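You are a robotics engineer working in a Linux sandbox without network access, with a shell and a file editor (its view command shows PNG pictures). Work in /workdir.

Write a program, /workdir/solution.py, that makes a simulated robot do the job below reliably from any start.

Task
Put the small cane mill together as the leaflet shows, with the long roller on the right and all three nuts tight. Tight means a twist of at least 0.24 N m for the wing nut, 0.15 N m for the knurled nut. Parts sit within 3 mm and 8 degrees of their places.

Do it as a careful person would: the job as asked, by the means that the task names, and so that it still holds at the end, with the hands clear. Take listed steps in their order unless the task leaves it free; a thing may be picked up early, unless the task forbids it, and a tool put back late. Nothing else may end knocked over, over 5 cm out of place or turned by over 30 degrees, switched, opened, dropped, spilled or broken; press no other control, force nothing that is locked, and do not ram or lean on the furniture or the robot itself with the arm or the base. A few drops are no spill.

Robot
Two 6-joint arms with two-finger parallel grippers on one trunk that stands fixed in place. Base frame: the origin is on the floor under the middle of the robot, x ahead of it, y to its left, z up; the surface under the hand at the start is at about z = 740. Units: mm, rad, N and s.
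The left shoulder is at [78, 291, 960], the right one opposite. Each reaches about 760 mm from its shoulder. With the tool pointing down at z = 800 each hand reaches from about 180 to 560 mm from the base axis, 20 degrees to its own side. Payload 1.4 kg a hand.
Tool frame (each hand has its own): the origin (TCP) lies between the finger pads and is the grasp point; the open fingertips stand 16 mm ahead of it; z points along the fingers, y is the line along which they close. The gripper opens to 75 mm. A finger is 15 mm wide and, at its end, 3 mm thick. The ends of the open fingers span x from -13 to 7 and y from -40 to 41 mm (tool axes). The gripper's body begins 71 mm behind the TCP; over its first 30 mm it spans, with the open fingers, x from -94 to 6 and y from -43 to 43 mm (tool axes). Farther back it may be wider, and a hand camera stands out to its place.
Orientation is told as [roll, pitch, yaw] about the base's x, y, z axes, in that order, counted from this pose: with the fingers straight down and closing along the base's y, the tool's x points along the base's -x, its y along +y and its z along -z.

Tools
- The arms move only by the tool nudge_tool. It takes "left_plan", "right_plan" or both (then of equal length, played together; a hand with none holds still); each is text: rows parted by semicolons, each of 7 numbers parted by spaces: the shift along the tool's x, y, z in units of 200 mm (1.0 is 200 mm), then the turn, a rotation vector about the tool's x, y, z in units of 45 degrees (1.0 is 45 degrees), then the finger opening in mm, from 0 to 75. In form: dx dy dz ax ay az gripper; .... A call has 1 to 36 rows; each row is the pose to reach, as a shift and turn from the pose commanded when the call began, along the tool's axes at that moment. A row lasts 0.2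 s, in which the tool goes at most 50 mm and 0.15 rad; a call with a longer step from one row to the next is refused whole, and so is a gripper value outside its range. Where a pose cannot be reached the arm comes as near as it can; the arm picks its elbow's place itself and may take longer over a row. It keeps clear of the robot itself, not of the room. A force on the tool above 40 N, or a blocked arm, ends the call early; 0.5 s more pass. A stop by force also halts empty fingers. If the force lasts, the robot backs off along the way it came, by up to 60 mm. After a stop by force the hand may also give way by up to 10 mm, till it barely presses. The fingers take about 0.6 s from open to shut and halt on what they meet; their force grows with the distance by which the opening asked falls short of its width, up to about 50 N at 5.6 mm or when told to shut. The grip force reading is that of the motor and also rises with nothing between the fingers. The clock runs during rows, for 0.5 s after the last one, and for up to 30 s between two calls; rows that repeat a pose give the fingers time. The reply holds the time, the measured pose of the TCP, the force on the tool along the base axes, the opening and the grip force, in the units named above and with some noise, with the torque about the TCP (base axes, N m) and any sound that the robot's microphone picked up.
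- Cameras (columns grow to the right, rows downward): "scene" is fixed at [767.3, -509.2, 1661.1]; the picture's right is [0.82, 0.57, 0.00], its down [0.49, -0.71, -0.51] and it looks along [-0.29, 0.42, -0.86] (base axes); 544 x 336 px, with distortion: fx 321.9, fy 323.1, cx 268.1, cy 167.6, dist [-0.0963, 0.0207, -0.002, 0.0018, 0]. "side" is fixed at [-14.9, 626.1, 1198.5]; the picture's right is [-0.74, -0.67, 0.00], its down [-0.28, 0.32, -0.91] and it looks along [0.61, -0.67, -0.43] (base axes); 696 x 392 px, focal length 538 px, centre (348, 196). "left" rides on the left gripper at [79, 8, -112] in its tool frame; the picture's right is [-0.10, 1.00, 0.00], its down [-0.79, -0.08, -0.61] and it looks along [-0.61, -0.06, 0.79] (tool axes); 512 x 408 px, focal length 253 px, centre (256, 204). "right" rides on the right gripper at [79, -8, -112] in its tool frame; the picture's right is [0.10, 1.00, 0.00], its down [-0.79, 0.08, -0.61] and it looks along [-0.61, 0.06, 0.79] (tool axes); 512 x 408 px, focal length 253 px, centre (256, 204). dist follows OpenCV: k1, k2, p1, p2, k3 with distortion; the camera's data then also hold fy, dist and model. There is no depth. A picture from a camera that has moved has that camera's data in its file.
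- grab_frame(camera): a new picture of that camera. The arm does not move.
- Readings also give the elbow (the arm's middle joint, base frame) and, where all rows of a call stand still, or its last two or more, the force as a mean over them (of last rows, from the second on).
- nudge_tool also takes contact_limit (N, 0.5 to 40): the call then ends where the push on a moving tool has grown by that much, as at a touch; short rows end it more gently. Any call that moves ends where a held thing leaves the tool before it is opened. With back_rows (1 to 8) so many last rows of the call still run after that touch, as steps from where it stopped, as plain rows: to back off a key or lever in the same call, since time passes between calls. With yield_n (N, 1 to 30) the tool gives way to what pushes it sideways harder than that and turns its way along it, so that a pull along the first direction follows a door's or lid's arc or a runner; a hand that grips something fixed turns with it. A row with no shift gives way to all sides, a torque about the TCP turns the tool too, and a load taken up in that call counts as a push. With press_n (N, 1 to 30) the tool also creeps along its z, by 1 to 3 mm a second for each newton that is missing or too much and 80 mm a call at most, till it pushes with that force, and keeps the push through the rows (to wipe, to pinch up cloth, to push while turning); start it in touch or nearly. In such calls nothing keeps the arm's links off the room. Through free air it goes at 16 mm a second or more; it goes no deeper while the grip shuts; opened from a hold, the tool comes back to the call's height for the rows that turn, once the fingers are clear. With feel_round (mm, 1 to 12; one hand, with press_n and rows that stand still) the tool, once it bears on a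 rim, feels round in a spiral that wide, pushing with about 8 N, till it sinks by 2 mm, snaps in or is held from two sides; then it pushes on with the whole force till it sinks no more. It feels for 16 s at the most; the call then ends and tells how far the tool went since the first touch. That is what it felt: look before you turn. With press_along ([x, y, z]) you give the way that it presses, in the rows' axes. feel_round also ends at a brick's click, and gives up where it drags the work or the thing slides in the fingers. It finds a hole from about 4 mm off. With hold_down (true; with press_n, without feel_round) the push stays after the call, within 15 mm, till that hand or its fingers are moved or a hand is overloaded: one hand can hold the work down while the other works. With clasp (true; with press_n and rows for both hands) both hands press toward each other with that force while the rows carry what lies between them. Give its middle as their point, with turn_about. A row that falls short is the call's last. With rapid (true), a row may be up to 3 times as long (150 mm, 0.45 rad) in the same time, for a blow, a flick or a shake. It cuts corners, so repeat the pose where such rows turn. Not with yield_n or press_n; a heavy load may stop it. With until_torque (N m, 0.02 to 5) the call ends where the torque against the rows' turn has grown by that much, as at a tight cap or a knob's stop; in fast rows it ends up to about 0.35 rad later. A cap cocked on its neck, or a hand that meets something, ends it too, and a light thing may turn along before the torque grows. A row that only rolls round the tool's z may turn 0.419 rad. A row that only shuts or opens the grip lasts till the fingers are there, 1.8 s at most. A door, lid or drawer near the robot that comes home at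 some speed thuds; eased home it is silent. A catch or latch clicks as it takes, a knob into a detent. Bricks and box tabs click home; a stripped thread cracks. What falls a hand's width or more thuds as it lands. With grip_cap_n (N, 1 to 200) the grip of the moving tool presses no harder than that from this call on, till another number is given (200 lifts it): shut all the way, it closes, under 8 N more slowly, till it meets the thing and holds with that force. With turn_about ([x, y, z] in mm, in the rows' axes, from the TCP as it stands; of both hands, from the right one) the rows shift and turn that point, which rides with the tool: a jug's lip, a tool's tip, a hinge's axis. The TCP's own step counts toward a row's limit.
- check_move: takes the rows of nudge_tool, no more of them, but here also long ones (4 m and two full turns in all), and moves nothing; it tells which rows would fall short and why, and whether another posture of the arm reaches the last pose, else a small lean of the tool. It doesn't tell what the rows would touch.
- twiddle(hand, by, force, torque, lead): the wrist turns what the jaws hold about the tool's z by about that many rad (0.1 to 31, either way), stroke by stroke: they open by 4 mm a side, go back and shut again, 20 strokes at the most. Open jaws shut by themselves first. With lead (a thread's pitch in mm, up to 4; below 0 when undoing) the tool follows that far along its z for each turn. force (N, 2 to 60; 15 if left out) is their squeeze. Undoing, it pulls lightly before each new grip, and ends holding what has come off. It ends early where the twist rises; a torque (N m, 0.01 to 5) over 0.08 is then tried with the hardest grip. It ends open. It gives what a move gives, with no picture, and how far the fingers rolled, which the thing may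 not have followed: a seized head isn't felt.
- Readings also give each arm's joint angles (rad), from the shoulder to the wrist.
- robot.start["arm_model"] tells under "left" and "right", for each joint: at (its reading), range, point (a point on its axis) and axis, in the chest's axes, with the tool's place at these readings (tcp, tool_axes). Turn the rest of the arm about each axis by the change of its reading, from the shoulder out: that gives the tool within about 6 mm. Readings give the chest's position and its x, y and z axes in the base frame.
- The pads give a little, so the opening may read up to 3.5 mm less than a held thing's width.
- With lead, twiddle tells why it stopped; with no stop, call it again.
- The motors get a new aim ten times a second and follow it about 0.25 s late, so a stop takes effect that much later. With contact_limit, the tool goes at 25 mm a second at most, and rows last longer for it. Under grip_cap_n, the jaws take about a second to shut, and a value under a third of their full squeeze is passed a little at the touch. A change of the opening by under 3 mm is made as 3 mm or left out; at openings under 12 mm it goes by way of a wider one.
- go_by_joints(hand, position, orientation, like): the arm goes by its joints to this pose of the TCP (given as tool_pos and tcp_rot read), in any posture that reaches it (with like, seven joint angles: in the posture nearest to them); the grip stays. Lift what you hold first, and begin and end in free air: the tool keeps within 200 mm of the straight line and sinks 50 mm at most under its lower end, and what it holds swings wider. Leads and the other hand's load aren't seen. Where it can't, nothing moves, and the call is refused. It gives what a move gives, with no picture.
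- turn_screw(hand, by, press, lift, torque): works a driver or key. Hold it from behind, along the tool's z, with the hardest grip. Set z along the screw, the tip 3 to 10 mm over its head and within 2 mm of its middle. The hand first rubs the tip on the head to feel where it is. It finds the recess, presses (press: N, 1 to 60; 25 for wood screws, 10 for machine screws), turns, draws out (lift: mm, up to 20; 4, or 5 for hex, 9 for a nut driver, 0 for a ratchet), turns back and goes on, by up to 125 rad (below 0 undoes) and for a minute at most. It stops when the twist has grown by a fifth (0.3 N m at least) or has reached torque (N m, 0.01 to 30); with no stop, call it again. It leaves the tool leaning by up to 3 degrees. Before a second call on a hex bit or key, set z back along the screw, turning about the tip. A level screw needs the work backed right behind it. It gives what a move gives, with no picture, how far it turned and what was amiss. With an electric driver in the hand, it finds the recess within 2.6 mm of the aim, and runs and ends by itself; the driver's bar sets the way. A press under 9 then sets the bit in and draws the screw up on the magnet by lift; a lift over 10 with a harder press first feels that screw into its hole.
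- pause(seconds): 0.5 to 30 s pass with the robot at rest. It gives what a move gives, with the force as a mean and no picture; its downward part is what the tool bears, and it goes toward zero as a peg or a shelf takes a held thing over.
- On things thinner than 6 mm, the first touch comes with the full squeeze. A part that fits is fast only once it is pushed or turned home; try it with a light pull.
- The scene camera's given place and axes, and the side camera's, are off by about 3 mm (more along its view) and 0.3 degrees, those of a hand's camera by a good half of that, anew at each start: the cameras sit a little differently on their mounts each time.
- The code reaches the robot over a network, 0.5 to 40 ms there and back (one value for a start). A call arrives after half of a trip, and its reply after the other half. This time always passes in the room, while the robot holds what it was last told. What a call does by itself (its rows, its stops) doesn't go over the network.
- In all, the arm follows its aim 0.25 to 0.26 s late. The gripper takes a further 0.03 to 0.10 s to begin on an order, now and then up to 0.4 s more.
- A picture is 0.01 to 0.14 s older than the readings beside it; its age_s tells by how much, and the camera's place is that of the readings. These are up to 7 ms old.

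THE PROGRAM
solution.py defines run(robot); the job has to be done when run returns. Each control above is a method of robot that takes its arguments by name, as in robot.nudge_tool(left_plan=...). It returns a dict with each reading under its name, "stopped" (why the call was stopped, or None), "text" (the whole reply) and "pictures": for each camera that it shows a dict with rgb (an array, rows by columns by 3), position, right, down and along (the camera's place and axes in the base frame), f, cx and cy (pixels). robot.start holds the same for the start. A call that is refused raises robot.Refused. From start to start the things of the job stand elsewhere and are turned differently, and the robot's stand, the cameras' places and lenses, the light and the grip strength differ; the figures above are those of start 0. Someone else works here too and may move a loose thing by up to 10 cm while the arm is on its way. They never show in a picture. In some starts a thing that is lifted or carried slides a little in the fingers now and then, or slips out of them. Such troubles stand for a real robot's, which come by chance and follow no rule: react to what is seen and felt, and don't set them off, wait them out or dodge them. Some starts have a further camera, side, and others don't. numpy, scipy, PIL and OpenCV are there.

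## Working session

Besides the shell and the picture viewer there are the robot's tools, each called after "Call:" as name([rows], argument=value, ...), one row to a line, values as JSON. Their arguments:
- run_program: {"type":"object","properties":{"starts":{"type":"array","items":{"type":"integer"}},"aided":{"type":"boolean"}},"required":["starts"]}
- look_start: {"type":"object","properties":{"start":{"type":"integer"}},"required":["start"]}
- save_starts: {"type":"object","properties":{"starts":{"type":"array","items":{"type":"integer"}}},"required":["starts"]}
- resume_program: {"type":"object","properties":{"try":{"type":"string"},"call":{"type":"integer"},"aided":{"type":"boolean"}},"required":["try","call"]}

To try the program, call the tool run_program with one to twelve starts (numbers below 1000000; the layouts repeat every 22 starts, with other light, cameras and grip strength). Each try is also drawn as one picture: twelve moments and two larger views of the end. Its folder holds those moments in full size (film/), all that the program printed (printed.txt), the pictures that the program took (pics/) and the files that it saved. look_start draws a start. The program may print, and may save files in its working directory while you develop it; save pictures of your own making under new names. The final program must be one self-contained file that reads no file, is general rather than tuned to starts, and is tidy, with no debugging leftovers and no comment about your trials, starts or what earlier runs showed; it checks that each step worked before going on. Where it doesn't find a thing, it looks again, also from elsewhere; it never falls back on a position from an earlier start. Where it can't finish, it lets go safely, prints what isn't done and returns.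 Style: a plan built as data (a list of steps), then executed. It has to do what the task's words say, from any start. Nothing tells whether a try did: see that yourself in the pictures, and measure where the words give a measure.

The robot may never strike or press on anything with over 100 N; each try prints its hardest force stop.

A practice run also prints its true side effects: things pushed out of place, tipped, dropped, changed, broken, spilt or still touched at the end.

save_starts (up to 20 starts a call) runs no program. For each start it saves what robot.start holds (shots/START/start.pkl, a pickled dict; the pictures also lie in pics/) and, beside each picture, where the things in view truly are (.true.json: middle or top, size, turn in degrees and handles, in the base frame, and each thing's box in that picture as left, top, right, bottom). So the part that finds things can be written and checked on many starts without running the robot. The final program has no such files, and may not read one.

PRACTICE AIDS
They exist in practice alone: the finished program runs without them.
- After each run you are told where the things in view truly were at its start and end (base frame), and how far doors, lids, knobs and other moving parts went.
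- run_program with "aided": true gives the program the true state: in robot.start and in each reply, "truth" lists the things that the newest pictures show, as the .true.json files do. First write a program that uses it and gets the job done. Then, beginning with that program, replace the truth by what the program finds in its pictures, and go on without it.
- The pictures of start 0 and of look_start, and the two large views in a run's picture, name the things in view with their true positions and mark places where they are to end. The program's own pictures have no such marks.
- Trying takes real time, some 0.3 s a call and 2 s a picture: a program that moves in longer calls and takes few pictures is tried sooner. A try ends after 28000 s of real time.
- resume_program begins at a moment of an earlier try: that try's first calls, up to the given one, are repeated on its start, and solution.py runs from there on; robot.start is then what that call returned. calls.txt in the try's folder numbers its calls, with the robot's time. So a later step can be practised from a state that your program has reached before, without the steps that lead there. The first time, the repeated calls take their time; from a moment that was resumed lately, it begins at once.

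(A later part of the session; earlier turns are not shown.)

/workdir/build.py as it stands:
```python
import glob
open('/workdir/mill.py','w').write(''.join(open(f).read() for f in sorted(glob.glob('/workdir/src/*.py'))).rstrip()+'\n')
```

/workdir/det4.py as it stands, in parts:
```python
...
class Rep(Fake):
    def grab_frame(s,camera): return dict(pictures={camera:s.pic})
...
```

View /workdir/runs/074_start62/film.png

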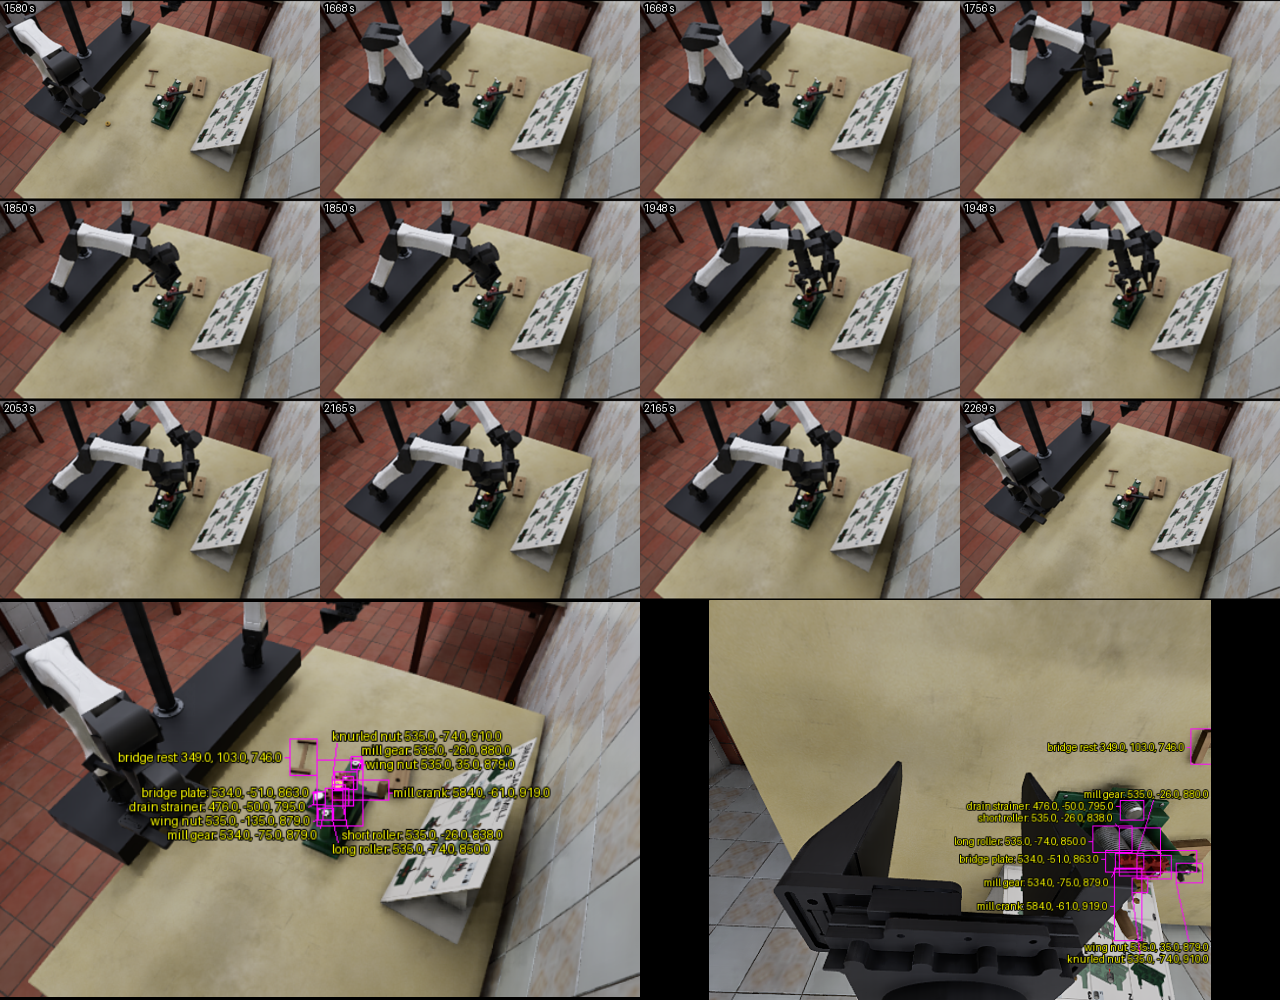

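```bash
cd /workdir && python3 build.py && cp mill.py solution.py && cp mill.py old/mill075.py && cp -r src old/src075 && python3 -m pyflakes solution.py 2>/dev/null; python3 -c "import solution; print(len(solution.PLAN))"; awk 'length>135' solution.py | wc -l; grep -n "open(\|pickle\|import os\|truth" solution.py
```

```text
24
0
```

Call:
run_program(starts=[68,69,70,71,72,73,74,75,76,77,78,79])

```text
start 68: the program ran to its end; ended at 2549 s after 1348 calls; force stops 0; side effects: none; picture: runs/075_start68/film.png
truly, at the start (base frame, mm): brass bush middle [446.0, 17.0, 750.0], turned -67.0 degrees; short roller middle [642.0, 193.0, 799.0], turned -87.0 degrees; mill gear middle [628.0, -188.0, 749.0], turned -100.0 degrees; brass bush middle [547.0, 160.0, 750.0], turned -82.0 degrees; long roller middle [646.0, 121.0, 811.0], turned -87.0 degrees; mill gear middle [615.0, -278.0, 749.0], turned -91.0 degrees; bridge plate middle [471.0, 197.0, 757.0], turned -97.0 degrees; mill crank middle [533.0, -265.0, 770.0], turned -85.0 degrees; drain strainer middle [560.0, 289.0, 755.0], turned -106.0 degrees; wing nut middle [445.0, -175.0, 750.0], turned -55.0 degrees; wing nut middle [394.0, -233.0, 750.0], turned 7.0 degrees; knurled nut middle [567.0, -366.0, 747.0], turned -97.0 degrees; bridge rest middle [471.0, 197.0, 746.0], turned -97.0 degrees
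truly, at the end (base frame, mm): brass bush middle [534.0, -26.0, 791.0], turned 34.0 degrees; short roller middle [535.0, -26.0, 838.0], turned -103.0 degrees; mill gear middle [535.0, -74.0, 879.0], turned -73.0 degrees; brass bush middle [535.0, -74.0, 791.0], turned -111.0 degrees; long roller middle [534.0, -74.0, 851.0], turned -164.0 degrees; mill gear middle [535.0, -26.0, 880.0], turned -5.0 degrees; bridge plate middle [534.0, -51.0, 863.0], turned -90.0 degrees; mill crank middle [584.0, -59.0, 919.0], turned 17.0 degrees; drain strainer middle [476.0, -50.0, 795.0], turned -145.0 degrees; wing nut middle [535.0, -135.0, 879.0], turned 18.0 degrees; wing nut middle [535.0, 35.0, 879.0], turned -18.0 degrees; knurled nut middle [534.0, -74.0, 910.0], turned 174.0 degrees; bridge rest middle [471.0, 197.0, 746.0], turned -97.0 degrees
find the mill and its parts
put the strainer into the spout
press in the left bush
see that the left bush is home
press in the right bush
see that the right bush is home
stand the short roller on the left
see that the short roller is upright
stand the long roller on the right
see that the long roller is upright
see that the short roller is still upright
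lay the bridge plate on
put the left wing nut on
tighten the left wing nut
put the right wing nut on
tighten the right wing nut
put the left gear on
put the right gear on
put the crank on
  the crank does not go in
put the crank on
put the knurled nut on
hold the crank and tighten the knurled nut
turn the crank as the leaflet shows it
see that every part is still in its seat
take the hands away
The mill is put together.

start 69: the program ran to its end; ended at 1131 s after 657 calls; force stops 0; side effects: none; picture: runs/075_start69/film.png
truly, at the start (base frame, mm): brass bush middle [538.0, 106.0, 750.0], turned -71.0 degrees; short roller middle [629.0, 177.0, 799.0], turned -78.0 degrees; mill gear middle [605.0, -232.0, 749.0], turned -114.0 degrees; brass bush middle [461.0, 175.0, 750.0], turned -69.0 degrees; long roller middle [643.0, 106.0, 811.0], turned -78.0 degrees; mill gear middle [618.0, -325.0, 749.0], turned -107.0 degrees; bridge plate middle [365.0, 88.0, 757.0], turned -80.0 degrees; mill crank middle [526.0, -249.0, 770.0], turned -86.0 degrees; drain strainer middle [434.0, 251.0, 755.0], turned -107.0 degrees; wing nut middle [422.0, -111.0, 750.0], turned -32.0 degrees; wing nut middle [423.0, -227.0, 750.0], turned 16.0 degrees; knurled nut middle [442.0, -341.0, 747.0], turned -77.0 degrees; bridge rest middle [365.0, 88.0, 746.0], turned -80.0 degrees; drilled block middle [636.0, 141.0, 751.0], turned -78.0 degrees
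truly, at the end (base frame, mm): brass bush middle [535.0, -74.0, 791.0], turned -56.0 degrees; short roller middle [535.0, -27.0, 838.0], turned -120.0 degrees; mill gear middle [605.0, -232.0, 749.0], turned -114.0 degrees; brass bush middle [535.0, -26.0, 791.0], turned -99.0 degrees; long roller middle [535.0, -74.0, 850.0], turned -135.0 degrees; mill gear middle [618.0, -325.0, 749.0], turned -107.0 degrees; bridge plate middle [535.0, -50.0, 863.0], turned -90.0 degrees; mill crank middle [526.0, -249.0, 770.0], turned -86.0 degrees; drain strainer middle [476.0, -51.0, 795.0], turned -132.0 degrees; wing nut middle [535.0, 35.0, 886.0], turned 3.0 degrees; wing nut middle [535.0, 28.0, 899.0], turned -1.0 degrees; knurled nut middle [442.0, -341.0, 747.0], turned -77.0 degrees; bridge rest middle [365.0, 88.0, 746.0], turned -80.0 degrees
find the mill and its parts
put the strainer into the spout
  the strainer is not where it was
put the strainer into the spout
press in the left bush
see that the left bush is home
press in the right bush
see that the right bush is home
stand the short roller on the left
see that the short roller is upright
stand the long roller on the right
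see that the long roller is upright
see that the short roller is still upright
lay the bridge plate on
put the left wing nut on
  the wing nut has slipped out of the fingers
put the left wing nut on
  the wing nut does not go in
put the left wing nut on
  the wing nut has slipped out of the fingers
put the left wing nut on
  no hand reaches the wing nut
put the left wing nut on
  no hand reaches the wing nut
put the left wing nut on
  no hand reaches the wing nut
Giving up, as this step keeps failing. Not done: put the left wing nut on; tighten the left wing nut; put the right wing nut on; tighten the right wing nut; put the left gear on; put the right gear on; put the crank on; put the knurled nut on; hold the crank and tighten the knurled nut; turn the crank as the leaflet shows it; see that every part is still in its seat; take the hands away

start 70: the program ran to its end; ended at 2184 s after 1129 calls; force stops 0; side effects: none; picture: runs/075_start70/film.png
truly, at the start (base frame, mm): brass bush middle [427.0, -4.0, 750.0], turned -93.0 degrees; short roller middle [628.0, 160.0, 799.0], turned -60.0 degrees; mill gear middle [707.0, -191.0, 749.0], turned -82.0 degrees; brass bush middle [520.0, 128.0, 750.0], turned -102.0 degrees; long roller middle [664.0, 97.0, 811.0], turned -60.0 degrees; mill gear middle [624.0, -318.0, 749.0], turned -90.0 degrees; bridge plate middle [401.0, 178.0, 757.0], turned -115.0 degrees; mill crank middle [530.0, -259.0, 770.0], turned -91.0 degrees; drain strainer middle [544.0, 234.0, 755.0], turned -95.0 degrees; wing nut middle [472.0, -211.0, 750.0], turned -9.0 degrees; wing nut middle [413.0, -324.0, 750.0], turned 16.0 degrees; knurled nut middle [434.0, -380.0, 747.0], turned -122.0 degrees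; bridge rest middle [401.0, 178.0, 746.0], turned -115.0 degrees
truly, at the end (base frame, mm): brass bush middle [534.0, -26.0, 791.0], turned -30.0 degrees; short roller middle [535.0, -26.0, 838.0], turned -103.0 degrees; mill gear middle [534.0, -74.0, 879.0], turned -75.0 degrees; brass bush middle [534.0, -74.0, 791.0], turned -117.0 degrees; long roller middle [534.0, -74.0, 851.0], turned -79.0 degrees; mill gear middle [535.0, -26.0, 880.0], turned -6.0 degrees; bridge plate middle [535.0, -49.0, 863.0], turned -90.0 degrees; mill crank middle [584.0, -59.0, 919.0], turned 16.0 degrees; drain strainer middle [475.0, -50.0, 795.0], turned -123.0 degrees; wing nut middle [535.0, 35.0, 879.0], turned -8.0 degrees; wing nut middle [535.0, -135.0, 879.0], turned 20.0 degrees; knurled nut middle [534.0, -74.0, 910.0], turned -88.0 degrees; bridge rest middle [401.0, 178.0, 746.0], turned -115.0 degrees
find the mill and its parts
put the strainer into the spout
press in the left bush
see that the left bush is home
press in the right bush
see that the right bush is home
stand the short roller on the left
see that the short roller is upright
stand the long roller on the right
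see that the long roller is upright
see that the short roller is still upright
lay the bridge plate on
put the left wing nut on
tighten the left wing nut
put the right wing nut on
tighten the right wing nut
put the left gear on
put the right gear on
put the crank on
put the knurled nut on
hold the crank and tighten the knurled nut
turn the crank as the leaflet shows it
see that every part is still in its seat
take the hands away
The mill is put together.

start 71: the program ran to its end; ended at 2480 s after 1267 calls; force stops 0; side effects: none; picture: runs/075_start71/film.png
truly, at the start (base frame, mm): brass bush middle [507.0, 160.0, 750.0], turned -77.0 degrees; short roller middle [625.0, 173.0, 799.0], turned -77.0 degrees; mill gear middle [643.0, -114.0, 749.0], turned -77.0 degrees; brass bush middle [553.0, 117.0, 750.0], turned -103.0 degrees; long roller middle [642.0, 103.0, 811.0], turned -77.0 degrees; mill gear middle [552.0, -383.0, 749.0], turned -97.0 degrees; bridge plate middle [425.0, 149.0, 757.0], turned -107.0 degrees; mill crank middle [632.0, -243.0, 770.0], turned -75.0 degrees; drain strainer middle [528.0, 283.0, 755.0], turned -72.0 degrees; wing nut middle [386.0, -231.0, 750.0], turned -25.0 degrees; wing nut middle [460.0, -226.0, 750.0], turned -16.0 degrees; knurled nut middle [386.0, -313.0, 747.0], turned -102.0 degrees; bridge rest middle [425.0, 149.0, 746.0], turned -107.0 degrees; drilled block middle [634.0, 138.0, 751.0], turned -77.0 degrees
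truly, at the end (base frame, mm): brass bush middle [535.0, -26.0, 791.0], turned -43.0 degrees; short roller middle [535.0, -26.0, 838.0], turned -105.0 degrees; mill gear middle [535.0, -74.0, 879.0], turned -74.0 degrees; brass bush middle [535.0, -74.0, 791.0], turned -121.0 degrees; long roller middle [535.0, -74.0, 850.0], turned -172.0 degrees; mill gear middle [535.0, -26.0, 879.0], turned -7.0 degrees; bridge plate middle [535.0, -50.0, 863.0], turned -89.0 degrees; mill crank middle [584.0, -60.0, 919.0], turned 16.0 degrees; drain strainer middle [475.0, -50.0, 795.0], turned -110.0 degrees; wing nut middle [535.0, -135.0, 879.0], turned 17.0 degrees; wing nut middle [535.0, 35.0, 879.0], turned -20.0 degrees; knurled nut middle [535.0, -74.0, 910.0], turned -99.0 degrees; bridge rest middle [424.0, 150.0, 746.0], turned -107.0 degrees
find the mill and its parts
put the strainer into the spout
press in the left bush
see that the left bush is home
press in the right bush
see that the right bush is home
stand the short roller on the left
see that the short roller is upright
stand the long roller on the right
see that the long roller is upright
see that the short roller is still upright
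lay the bridge plate on
put the left wing nut on
tighten the left wing nut
put the right wing nut on
tighten the right wing nut
put the left gear on
put the right gear on
  the gear is not where it was
put the right gear on
put the crank on
  the right arm was stopped: stopped in row 12 (right hand): the held thing left the tool; the commanded pose is now the measured one
put the crank on
  the right arm was stopped: stopped in row 6 (right hand): the held thing left the tool; the commanded pose is now the measured one
put the crank on
put the knurled nut on
hold the crank and tighten the knurled nut
  the fingers miss the knurled nut
hold the crank and tighten the knurled nut
turn the crank as the leaflet shows it
see that every part is still in its seat
take the hands away
The mill is put together.

start 72: the program ran to its end; ended at 2055 s after 1057 calls; force stops 0; side effects: none; picture: runs/075_start72/film.png
truly, at the start (base frame, mm): brass bush middle [442.0, -98.0, 750.0], turned -115.0 degrees; short roller middle [635.0, 142.0, 799.0], turned -94.0 degrees; mill gear middle [623.0, -323.0, 749.0], turned -75.0 degrees; brass bush middle [456.0, -15.0, 750.0], turned -76.0 degrees; long roller middle [630.0, 70.0, 811.0], turned -94.0 degrees; mill gear middle [660.0, -454.0, 749.0], turned -91.0 degrees; bridge plate middle [480.0, 123.0, 757.0], turned -95.0 degrees; mill crank middle [542.0, -381.0, 770.0], turned -80.0 degrees; drain strainer middle [561.0, 141.0, 755.0], turned -100.0 degrees; wing nut middle [393.0, -267.0, 750.0], turned -41.0 degrees; wing nut middle [481.0, -361.0, 750.0], turned 21.0 degrees; knurled nut middle [412.0, -384.0, 747.0], turned -58.0 degrees; bridge rest middle [480.0, 123.0, 746.0],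 turned -95.0 degrees
truly, at the end (base frame, mm): brass bush middle [535.0, -174.0, 791.0], turned -131.0 degrees; short roller middle [535.0, -125.0, 838.0], turned -104.0 degrees; mill gear middle [535.0, -125.0, 880.0], turned -6.0 degrees; brass bush middle [535.0, -126.0, 791.0], turned -47.0 degrees; long roller middle [534.0, -174.0, 851.0], turned -165.0 degrees; mill gear middle [534.0, -174.0, 879.0], turned -75.0 degrees; bridge plate middle [534.0, -150.0, 863.0], turned 90.0 degrees; mill crank middle [584.0, -161.0, 919.0], turned 15.0 degrees; drain strainer middle [476.0, -151.0, 795.0], turned -128.0 degrees; wing nut middle [535.0, -235.0, 879.0], turned 14.0 degrees; wing nut middle [535.0, -65.0, 879.0], turned -10.0 degrees; knurled nut middle [534.0, -174.0, 910.0], turned -31.0 degrees; bridge rest middle [480.0, 123.0, 746.0], turned -95.0 degrees
find the mill and its parts
put the strainer into the spout
press in the left bush
see that the left bush is home
press in the right bush
see that the right bush is home
stand the short roller on the left
see that the short roller is upright
stand the long roller on the right
see that the long roller is upright
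see that the short roller is still upright
lay the bridge plate on
put the left wing nut on
tighten the left wing nut
put the right wing nut on
tighten the right wing nut
put the left gear on
put the right gear on
put the crank on
put the knurled nut on
hold the crank and tighten the knurled nut
turn the crank as the leaflet shows it
see that every part is still in its seat
take the hands away
The mill is put together.

start 73: the program ran to its end; ended at 2176 s after 1112 calls; force stops 0; side effects: none; picture: runs/075_start73/film.png
truly, at the start (base frame, mm): brass bush middle [544.0, 131.0, 750.0], turned -57.0 degrees; short roller middle [629.0, 204.0, 799.0], turned -75.0 degrees; mill gear middle [641.0, -181.0, 749.0], turned -60.0 degrees; brass bush middle [479.0, 209.0, 750.0], turned -91.0 degrees; long roller middle [647.0, 135.0, 811.0], turned -75.0 degrees; mill gear middle [640.0, -360.0, 749.0], turned -75.0 degrees; bridge plate middle [370.0, 81.0, 757.0], turned -106.0 degrees; mill crank middle [412.0, -292.0, 770.0], turned -92.0 degrees; drain strainer middle [484.0, 157.0, 755.0], turned -107.0 degrees; wing nut middle [344.0, -105.0, 750.0], turned -52.0 degrees; wing nut middle [416.0, -184.0, 750.0], turned -2.0 degrees; knurled nut middle [572.0, -264.0, 747.0], turned -68.0 degrees; bridge rest middle [370.0, 81.0, 746.0], turned -106.0 degrees; drilled block middle [638.0, 169.0, 751.0], turned -75.0 degrees
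truly, at the end (base frame, mm): brass bush middle [535.0, -75.0, 791.0], turned -78.0 degrees; short roller middle [536.0, -26.0, 838.0], turned -102.0 degrees; mill gear middle [534.0, -75.0, 879.0], turned -80.0 degrees; brass bush middle [536.0, -26.0, 791.0], turned -44.0 degrees; long roller middle [535.0, -75.0, 850.0], turned -169.0 degrees; mill gear middle [536.0, -26.0, 880.0], turned -5.0 degrees; bridge plate middle [535.0, -50.0, 863.0], turned -90.0 degrees; mill crank middle [585.0, -63.0, 919.0], turned 14.0 degrees; drain strainer middle [476.0, -50.0, 795.0], turned -108.0 degrees; wing nut middle [535.0, 35.0, 879.0], turned -11.0 degrees; wing nut middle [535.0, -135.0, 879.0], turned 11.0 degrees; knurled nut middle [535.0, -75.0, 910.0], turned -162.0 degrees; bridge rest middle [370.0, 81.0, 746.0], turned -106.0 degrees
find the mill and its parts
put the strainer into the spout
press in the left bush
  the bush is not where it was
press in the left bush
see that the left bush is home
press in the right bush
see that the right bush is home
stand the short roller on the left
see that the short roller is upright
stand the long roller on the right
see that the long roller is upright
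see that the short roller is still upright
lay the bridge plate on
put the left wing nut on
tighten the left wing nut
put the right wing nut on
tighten the right wing nut
put the left gear on
put the right gear on
put the crank on
put the knurled nut on
hold the crank and tighten the knurled nut
turn the crank as the leaflet shows it
see that every part is still in its seat
take the hands away
The mill is put together.

start 74: the program ran to its end; ended at 2087 s after 1057 calls; force stops 0; side effects: none; picture: runs/075_start74/film.png
truly, at the start (base frame, mm): brass bush middle [424.0, -8.0, 750.0], turned -123.0 degrees; short roller middle [627.0, 150.0, 799.0], turned -56.0 degrees; mill gear middle [679.0, -143.0, 749.0], turned -56.0 degrees; brass bush middle [522.0, 146.0, 750.0], turned -82.0 degrees; long roller middle [667.0, 90.0, 811.0], turned -56.0 degrees; mill gear middle [640.0, -309.0, 749.0], turned -112.0 degrees; bridge plate middle [432.0, 165.0, 757.0], turned -112.0 degrees; mill crank middle [572.0, -299.0, 770.0], turned -95.0 degrees; drain strainer middle [529.0, 251.0, 755.0], turned -121.0 degrees; wing nut middle [395.0, -119.0, 750.0], turned -8.0 degrees; wing nut middle [512.0, -343.0, 750.0], turned 0.0 degrees; knurled nut middle [412.0, -352.0, 747.0], turned -106.0 degrees; bridge rest middle [432.0, 165.0, 746.0], turned -112.0 degrees
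truly, at the end (base frame, mm): brass bush middle [535.0, -26.0, 791.0], turned -98.0 degrees; short roller middle [535.0, -26.0, 838.0], turned -12.0 degrees; mill gear middle [534.0, -75.0, 879.0], turned -77.0 degrees; brass bush middle [534.0, -74.0, 791.0], turned -111.0 degrees; long roller middle [534.0, -75.0, 851.0], turned -76.0 degrees; mill gear middle [535.0, -26.0, 880.0], turned -5.0 degrees; bridge plate middle [534.0, -50.0, 863.0], turned -90.0 degrees; mill crank middle [584.0, -60.0, 919.0], turned 16.0 degrees; drain strainer middle [475.0, -50.0, 795.0], turned -164.0 degrees; wing nut middle [535.0, 35.0, 879.0], turned -8.0 degrees; wing nut middle [535.0, -135.0, 879.0], turned 15.0 degrees; knurled nut middle [534.0, -75.0, 910.0], turned -170.0 degrees; bridge rest middle [432.0, 165.0, 746.0], turned -112.0 degrees
find the mill and its parts
put the strainer into the spout
press in the left bush
see that the left bush is home
press in the right bush
see that the right bush is home
stand the short roller on the left
see that the short roller is upright
stand the long roller on the right
see that the long roller is upright
see that the short roller is still upright
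lay the bridge plate on
put the left wing nut on
tighten the left wing nut
put the right wing nut on
tighten the right wing nut
put the left gear on
put the right gear on
put the crank on
put the knurled nut on
hold the crank and tighten the knurled nut
turn the crank as the leaflet shows it
see that every part is still in its seat
take the hands away
The mill is put together.

start 75: the program ran to its end; ended at 2387 s after 1218 calls; force stops 0; side effects: none; picture: runs/075_start75/film.png
truly, at the start (base frame, mm): brass bush middle [501.0, 167.0, 750.0], turned -113.0 degrees; short roller middle [626.0, 132.0, 799.0], turned -68.0 degrees; mill gear middle [641.0, -236.0, 749.0], turned -83.0 degrees; brass bush middle [549.0, 197.0, 750.0], turned -105.0 degrees; long roller middle [653.0, 65.0, 811.0], turned -68.0 degrees; mill gear middle [654.0, -356.0, 749.0], turned -84.0 degrees; bridge plate middle [370.0, 147.0, 757.0], turned -73.0 degrees; mill crank middle [558.0, -250.0, 770.0], turned -108.0 degrees; drain strainer middle [449.0, 283.0, 755.0], turned -96.0 degrees; wing nut middle [433.0, -151.0, 750.0], turned -46.0 degrees; wing nut middle [475.0, -275.0, 750.0], turned 9.0 degrees; knurled nut middle [410.0, -250.0, 747.0], turned -89.0 degrees; bridge rest middle [370.0, 147.0, 746.0], turned -73.0 degrees
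truly, at the end (base frame, mm): brass bush middle [534.0, -74.0, 791.0], turned -146.0 degrees; short roller middle [535.0, -25.0, 838.0], turned -104.0 degrees; mill gear middle [535.0, -25.0, 880.0], turned -6.0 degrees; brass bush middle [535.0, -26.0, 791.0], turned -82.0 degrees; long roller middle [534.0, -74.0, 850.0], turned -77.0 degrees; mill gear middle [534.0, -74.0, 879.0], turned -77.0 degrees; bridge plate middle [534.0, -49.0, 863.0], turned -90.0 degrees; mill crank middle [584.0, -60.0, 919.0], turned 16.0 degrees; drain strainer middle [476.0, -51.0, 795.0], turned -146.0 degrees; wing nut middle [535.0, 35.0, 879.0], turned -11.0 degrees; wing nut middle [535.0, -135.0, 879.0], turned 19.0 degrees; knurled nut middle [534.0, -74.0, 910.0], turned -163.0 degrees; bridge rest middle [370.0, 147.0, 746.0], turned -73.0 degrees
find the mill and its parts
put the strainer into the spout
press in the left bush
  the left arm was stopped: stopped in row 6 (left hand): the held thing left the tool; the commanded pose is now the measured one
press in the left bush
see that the left bush is home
press in the right bush
  the bush is not where it was
press in the right bush
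see that the right bush is home
stand the short roller on the left
  the left arm was stopped: stopped in row 6 (left hand): the held thing left the tool; the commanded pose is now the measured one
stand the short roller on the left
see that the short roller is upright
stand the long roller on the right
see that the long roller is upright
see that the short roller is still upright
lay the bridge plate on
put the left wing nut on
tighten the left wing nut
put the right wing nut on
tighten the right wing nut
put the left gear on
put the right gear on
put the crank on
put the knurled nut on
hold the crank and tighten the knurled nut
turn the crank as the leaflet shows it
see that every part is still in its seat
take the hands away
The mill is put together.

start 76: the program ran to its end; ended at 2216 s after 1147 calls; force stops 0; side effects: none; picture: runs/075_start76/film.png
truly, at the start (base frame, mm): brass bush middle [463.0, 134.0, 750.0], turned -80.0 degrees; short roller middle [673.0, 154.0, 799.0], turned -112.0 degrees; mill gear middle [642.0, -208.0, 749.0], turned -59.0 degrees; brass bush middle [523.0, 170.0, 750.0], turned -95.0 degrees; long roller middle [646.0, 87.0, 811.0], turned -112.0 degrees; mill gear middle [611.0, -348.0, 749.0], turned -59.0 degrees; bridge plate middle [382.0, 93.0, 757.0], turned -85.0 degrees; mill crank middle [527.0, -312.0, 770.0], turned -84.0 degrees; drain strainer middle [466.0, 204.0, 755.0], turned -64.0 degrees; wing nut middle [427.0, -128.0, 750.0], turned 12.0 degrees; wing nut middle [427.0, -261.0, 750.0], turned -19.0 degrees; knurled nut middle [445.0, -367.0, 747.0], turned -106.0 degrees; bridge rest middle [382.0, 93.0, 746.0], turned -85.0 degrees
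truly, at the end (base frame, mm): brass bush middle [534.0, -26.0, 791.0], turned -86.0 degrees; short roller middle [535.0, -26.0, 838.0], turned -101.0 degrees; mill gear middle [535.0, -26.0, 879.0], turned -4.0 degrees; brass bush middle [535.0, -74.0, 791.0], turned -126.0 degrees; long roller middle [534.0, -74.0, 851.0], turned -165.0 degrees; mill gear middle [534.0, -74.0, 879.0], turned -74.0 degrees; bridge plate middle [534.0, -51.0, 863.0], turned -90.0 degrees; mill crank middle [584.0, -60.0, 919.0], turned 16.0 degrees; drain strainer middle [476.0, -51.0, 795.0], turned -103.0 degrees; wing nut middle [535.0, 35.0, 879.0], turned -17.0 degrees; wing nut middle [535.0, -135.0, 879.0], turned 15.0 degrees; knurled nut middle [534.0, -74.0, 910.0], turned -82.0 degrees; bridge rest middle [381.0, 93.0, 746.0], turned -85.0 degrees
find the mill and its parts
put the strainer into the spout
press in the left bush
see that the left bush is home
press in the right bush
see that the right bush is home
stand the short roller on the left
see that the short roller is upright
stand the long roller on the right
see that the long roller is upright
see that the short roller is still upright
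lay the bridge plate on
put the left wing nut on
tighten the left wing nut
put the right wing nut on
tighten the right wing nut
put the left gear on
put the right gear on
put the crank on
put the knurled nut on
hold the crank and tighten the knurled nut
turn the crank as the leaflet shows it
see that every part is still in its seat
take the hands away
The mill is put together.

start 77: the program ran to its end; ended at 2103 s after 1063 calls; force stops 0; side effects: none; picture: runs/075_start77/film.png
truly, at the start (base frame, mm): brass bush middle [521.0, 132.0, 750.0], turned -102.0 degrees; short roller middle [621.0, 151.0, 799.0], turned -64.0 degrees; mill gear middle [643.0, -142.0, 749.0], turned -77.0 degrees; brass bush middle [513.0, 203.0, 750.0], turned -87.0 degrees; long roller middle [652.0, 86.0, 811.0], turned -64.0 degrees; mill gear middle [617.0, -282.0, 749.0], turned -89.0 degrees; bridge plate middle [439.0, 195.0, 757.0], turned -80.0 degrees; mill crank middle [525.0, -280.0, 770.0], turned -92.0 degrees; drain strainer middle [518.0, 283.0, 755.0], turned -83.0 degrees; wing nut middle [377.0, -159.0, 750.0], turned -40.0 degrees; wing nut middle [452.0, -311.0, 750.0], turned 1.0 degrees; knurled nut middle [377.0, -297.0, 747.0], turned -89.0 degrees; bridge rest middle [439.0, 195.0, 746.0], turned -80.0 degrees; drilled block middle [637.0, 118.0, 751.0], turned -64.0 degrees
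truly, at the end (base frame, mm): brass bush middle [535.0, -26.0, 791.0], turned -101.0 degrees; short roller middle [536.0, -26.0, 838.0], turned -100.0 degrees; mill gear middle [534.0, -74.0, 879.0], turned -171.0 degrees; brass bush middle [535.0, -74.0, 791.0], turned -119.0 degrees; long roller middle [534.0, -74.0, 851.0], turned -81.0 degrees; mill gear middle [536.0, -26.0, 880.0], turned -2.0 degrees; bridge plate middle [535.0, -50.0, 863.0], turned -90.0 degrees; mill crank middle [585.0, -64.0, 919.0], turned 11.0 degrees; drain strainer middle [476.0, -50.0, 795.0], turned -123.0 degrees; wing nut middle [535.0, 35.0, 879.0], turned -10.0 degrees; wing nut middle [535.0, -135.0, 879.0], turned 18.0 degrees; knurled nut middle [534.0, -74.0, 910.0], turned -165.0 degrees; bridge rest middle [439.0, 195.0, 746.0], turned -80.0 degrees
find the mill and its parts
put the strainer into the spout
press in the left bush
see that the left bush is home
press in the right bush
see that the right bush is home
stand the short roller on the left
see that the short roller is upright
stand the long roller on the right
  the left arm was stopped: stopped in row 9 (left hand): the held thing left the tool; the commanded pose is now the measured one
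stand the long roller on the right
see that the long roller is upright
see that the short roller is still upright
lay the bridge plate on
put the left wing nut on
tighten the left wing nut
put the right wing nut on
tighten the right wing nut
put the left gear on
put the right gear on
put the crank on
put the knurled nut on
hold the crank and tighten the knurled nut
turn the crank as the leaflet shows it
see that every part is still in its seat
take the hands away
The mill is put together.

start 78: the program ran to its end; ended at 2059 s after 1020 calls; force stops 0; side effects: none; picture: runs/075_start78/film.png
truly, at the start (base frame, mm): brass bush middle [549.0, 111.0, 750.0], turned -97.0 degrees; short roller middle [650.0, 208.0, 799.0], turned -83.0 degrees; mill gear middle [652.0, -118.0, 749.0], turned -119.0 degrees; brass bush middle [539.0, 195.0, 750.0], turned -123.0 degrees; long roller middle [660.0, 137.0, 811.0], turned -83.0 degrees; mill gear middle [672.0, -240.0, 749.0], turned -90.0 degrees; bridge plate middle [451.0, 89.0, 757.0], turned -109.0 degrees; mill crank middle [577.0, -299.0, 770.0], turned -117.0 degrees; drain strainer middle [567.0, 281.0, 755.0], turned -79.0 degrees; wing nut middle [413.0, -109.0, 750.0], turned 13.0 degrees; wing nut middle [431.0, -271.0, 750.0], turned 22.0 degrees; knurled nut middle [364.0, -273.0, 747.0], turned -113.0 degrees; bridge rest middle [451.0, 89.0, 746.0], turned -109.0 degrees
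truly, at the end (base frame, mm): brass bush middle [535.0, -74.0, 791.0], turned -91.0 degrees; short roller middle [535.0, -25.0, 838.0], turned -97.0 degrees; mill gear middle [535.0, -74.0, 879.0], turned -171.0 degrees; brass bush middle [535.0, -26.0, 791.0], turned -111.0 degrees; long roller middle [534.0, -74.0, 851.0], turned -171.0 degrees; mill gear middle [535.0, -25.0, 880.0], turned 0.0 degrees; bridge plate middle [535.0, -49.0, 863.0], turned -90.0 degrees; mill crank middle [584.0, -61.0, 919.0], turned 14.0 degrees; drain strainer middle [476.0, -50.0, 795.0], turned -117.0 degrees; wing nut middle [535.0, 35.0, 879.0], turned -8.0 degrees; wing nut middle [535.0, -135.0, 879.0], turned 15.0 degrees; knurled nut middle [534.0, -74.0, 910.0], turned 153.0 degrees; bridge rest middle [451.0, 89.0, 746.0], turned -109.0 degrees
find the mill and its parts
put the strainer into the spout
press in the left bush
see that the left bush is home
press in the right bush
see that the right bush is home
stand the short roller on the left
see that the short roller is upright
stand the long roller on the right
see that the long roller is upright
see that the short roller is still upright
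lay the bridge plate on
put the left wing nut on
tighten the left wing nut
put the right wing nut on
tighten the right wing nut
put the left gear on
put the right gear on
put the crank on
put the knurled nut on
hold the crank and tighten the knurled nut
turn the crank as the leaflet shows it
see that every part is still in its seat
take the hands away
The mill is put together.

start 79: the program ran to its end; ended at 1899 s after 933 calls; force stops 0; side effects: none; picture: runs/075_start79/film.png
truly, at the start (base frame, mm): brass bush middle [446.0, 38.0, 750.0], turned -80.0 degrees; short roller middle [642.0, 185.0, 799.0], turned -89.0 degrees; mill gear middle [690.0, -216.0, 749.0], turned -97.0 degrees; brass bush middle [524.0, 130.0, 750.0], turned -59.0 degrees; long roller middle [644.0, 113.0, 811.0], turned -89.0 degrees; mill gear middle [611.0, -370.0, 749.0], turned -59.0 degrees; bridge plate middle [409.0, 192.0, 757.0], turned -92.0 degrees; mill crank middle [409.0, -159.0, 770.0], turned -72.0 degrees; drain strainer middle [478.0, 234.0, 755.0], turned -95.0 degrees; wing nut middle [531.0, -267.0, 750.0], turned -1.0 degrees; wing nut middle [342.0, -248.0, 750.0], turned 46.0 degrees; knurled nut middle [421.0, -385.0, 747.0], turned -71.0 degrees; bridge rest middle [409.0, 192.0, 746.0], turned -92.0 degrees
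truly, at the end (base frame, mm): brass bush middle [535.0, -26.0, 791.0], turned -48.0 degrees; short roller middle [535.0, -26.0, 838.0], turned -103.0 degrees; mill gear middle [534.0, -74.0, 879.0], turned -76.0 degrees; brass bush middle [534.0, -74.0, 791.0], turned -71.0 degrees; long roller middle [534.0, -74.0, 851.0], turned -166.0 degrees; mill gear middle [535.0, -26.0, 879.0], turned -6.0 degrees; bridge plate middle [535.0, -50.0, 863.0], turned -90.0 degrees; mill crank middle [584.0, -60.0, 919.0], turned 17.0 degrees; drain strainer middle [476.0, -50.0, 795.0], turned -128.0 degrees; wing nut middle [535.0, -135.0, 879.0], turned 18.0 degrees; wing nut middle [535.0, 35.0, 879.0], turned -9.0 degrees; knurled nut middle [534.0, -74.0, 910.0], turned -91.0 degrees; bridge rest middle [410.0, 192.0, 746.0], turned -92.0 degrees
find the mill and its parts
put the strainer into the spout
press in the left bush
see that the left bush is home
press in the right bush
see that the right bush is home
stand the short roller on the left
see that the short roller is upright
stand the long roller on the right
see that the long roller is upright
see that the short roller is still upright
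lay the bridge plate on
put the left wing nut on
tighten the left wing nut
put the right wing nut on
tighten the right wing nut
put the left gear on
put the right gear on
put the crank on
put the knurled nut on
hold the crank and tighten the knurled nut
turn the crank as the leaflet shows it
see that every part is still in its seat
take the hands away
The mill is put together.
```

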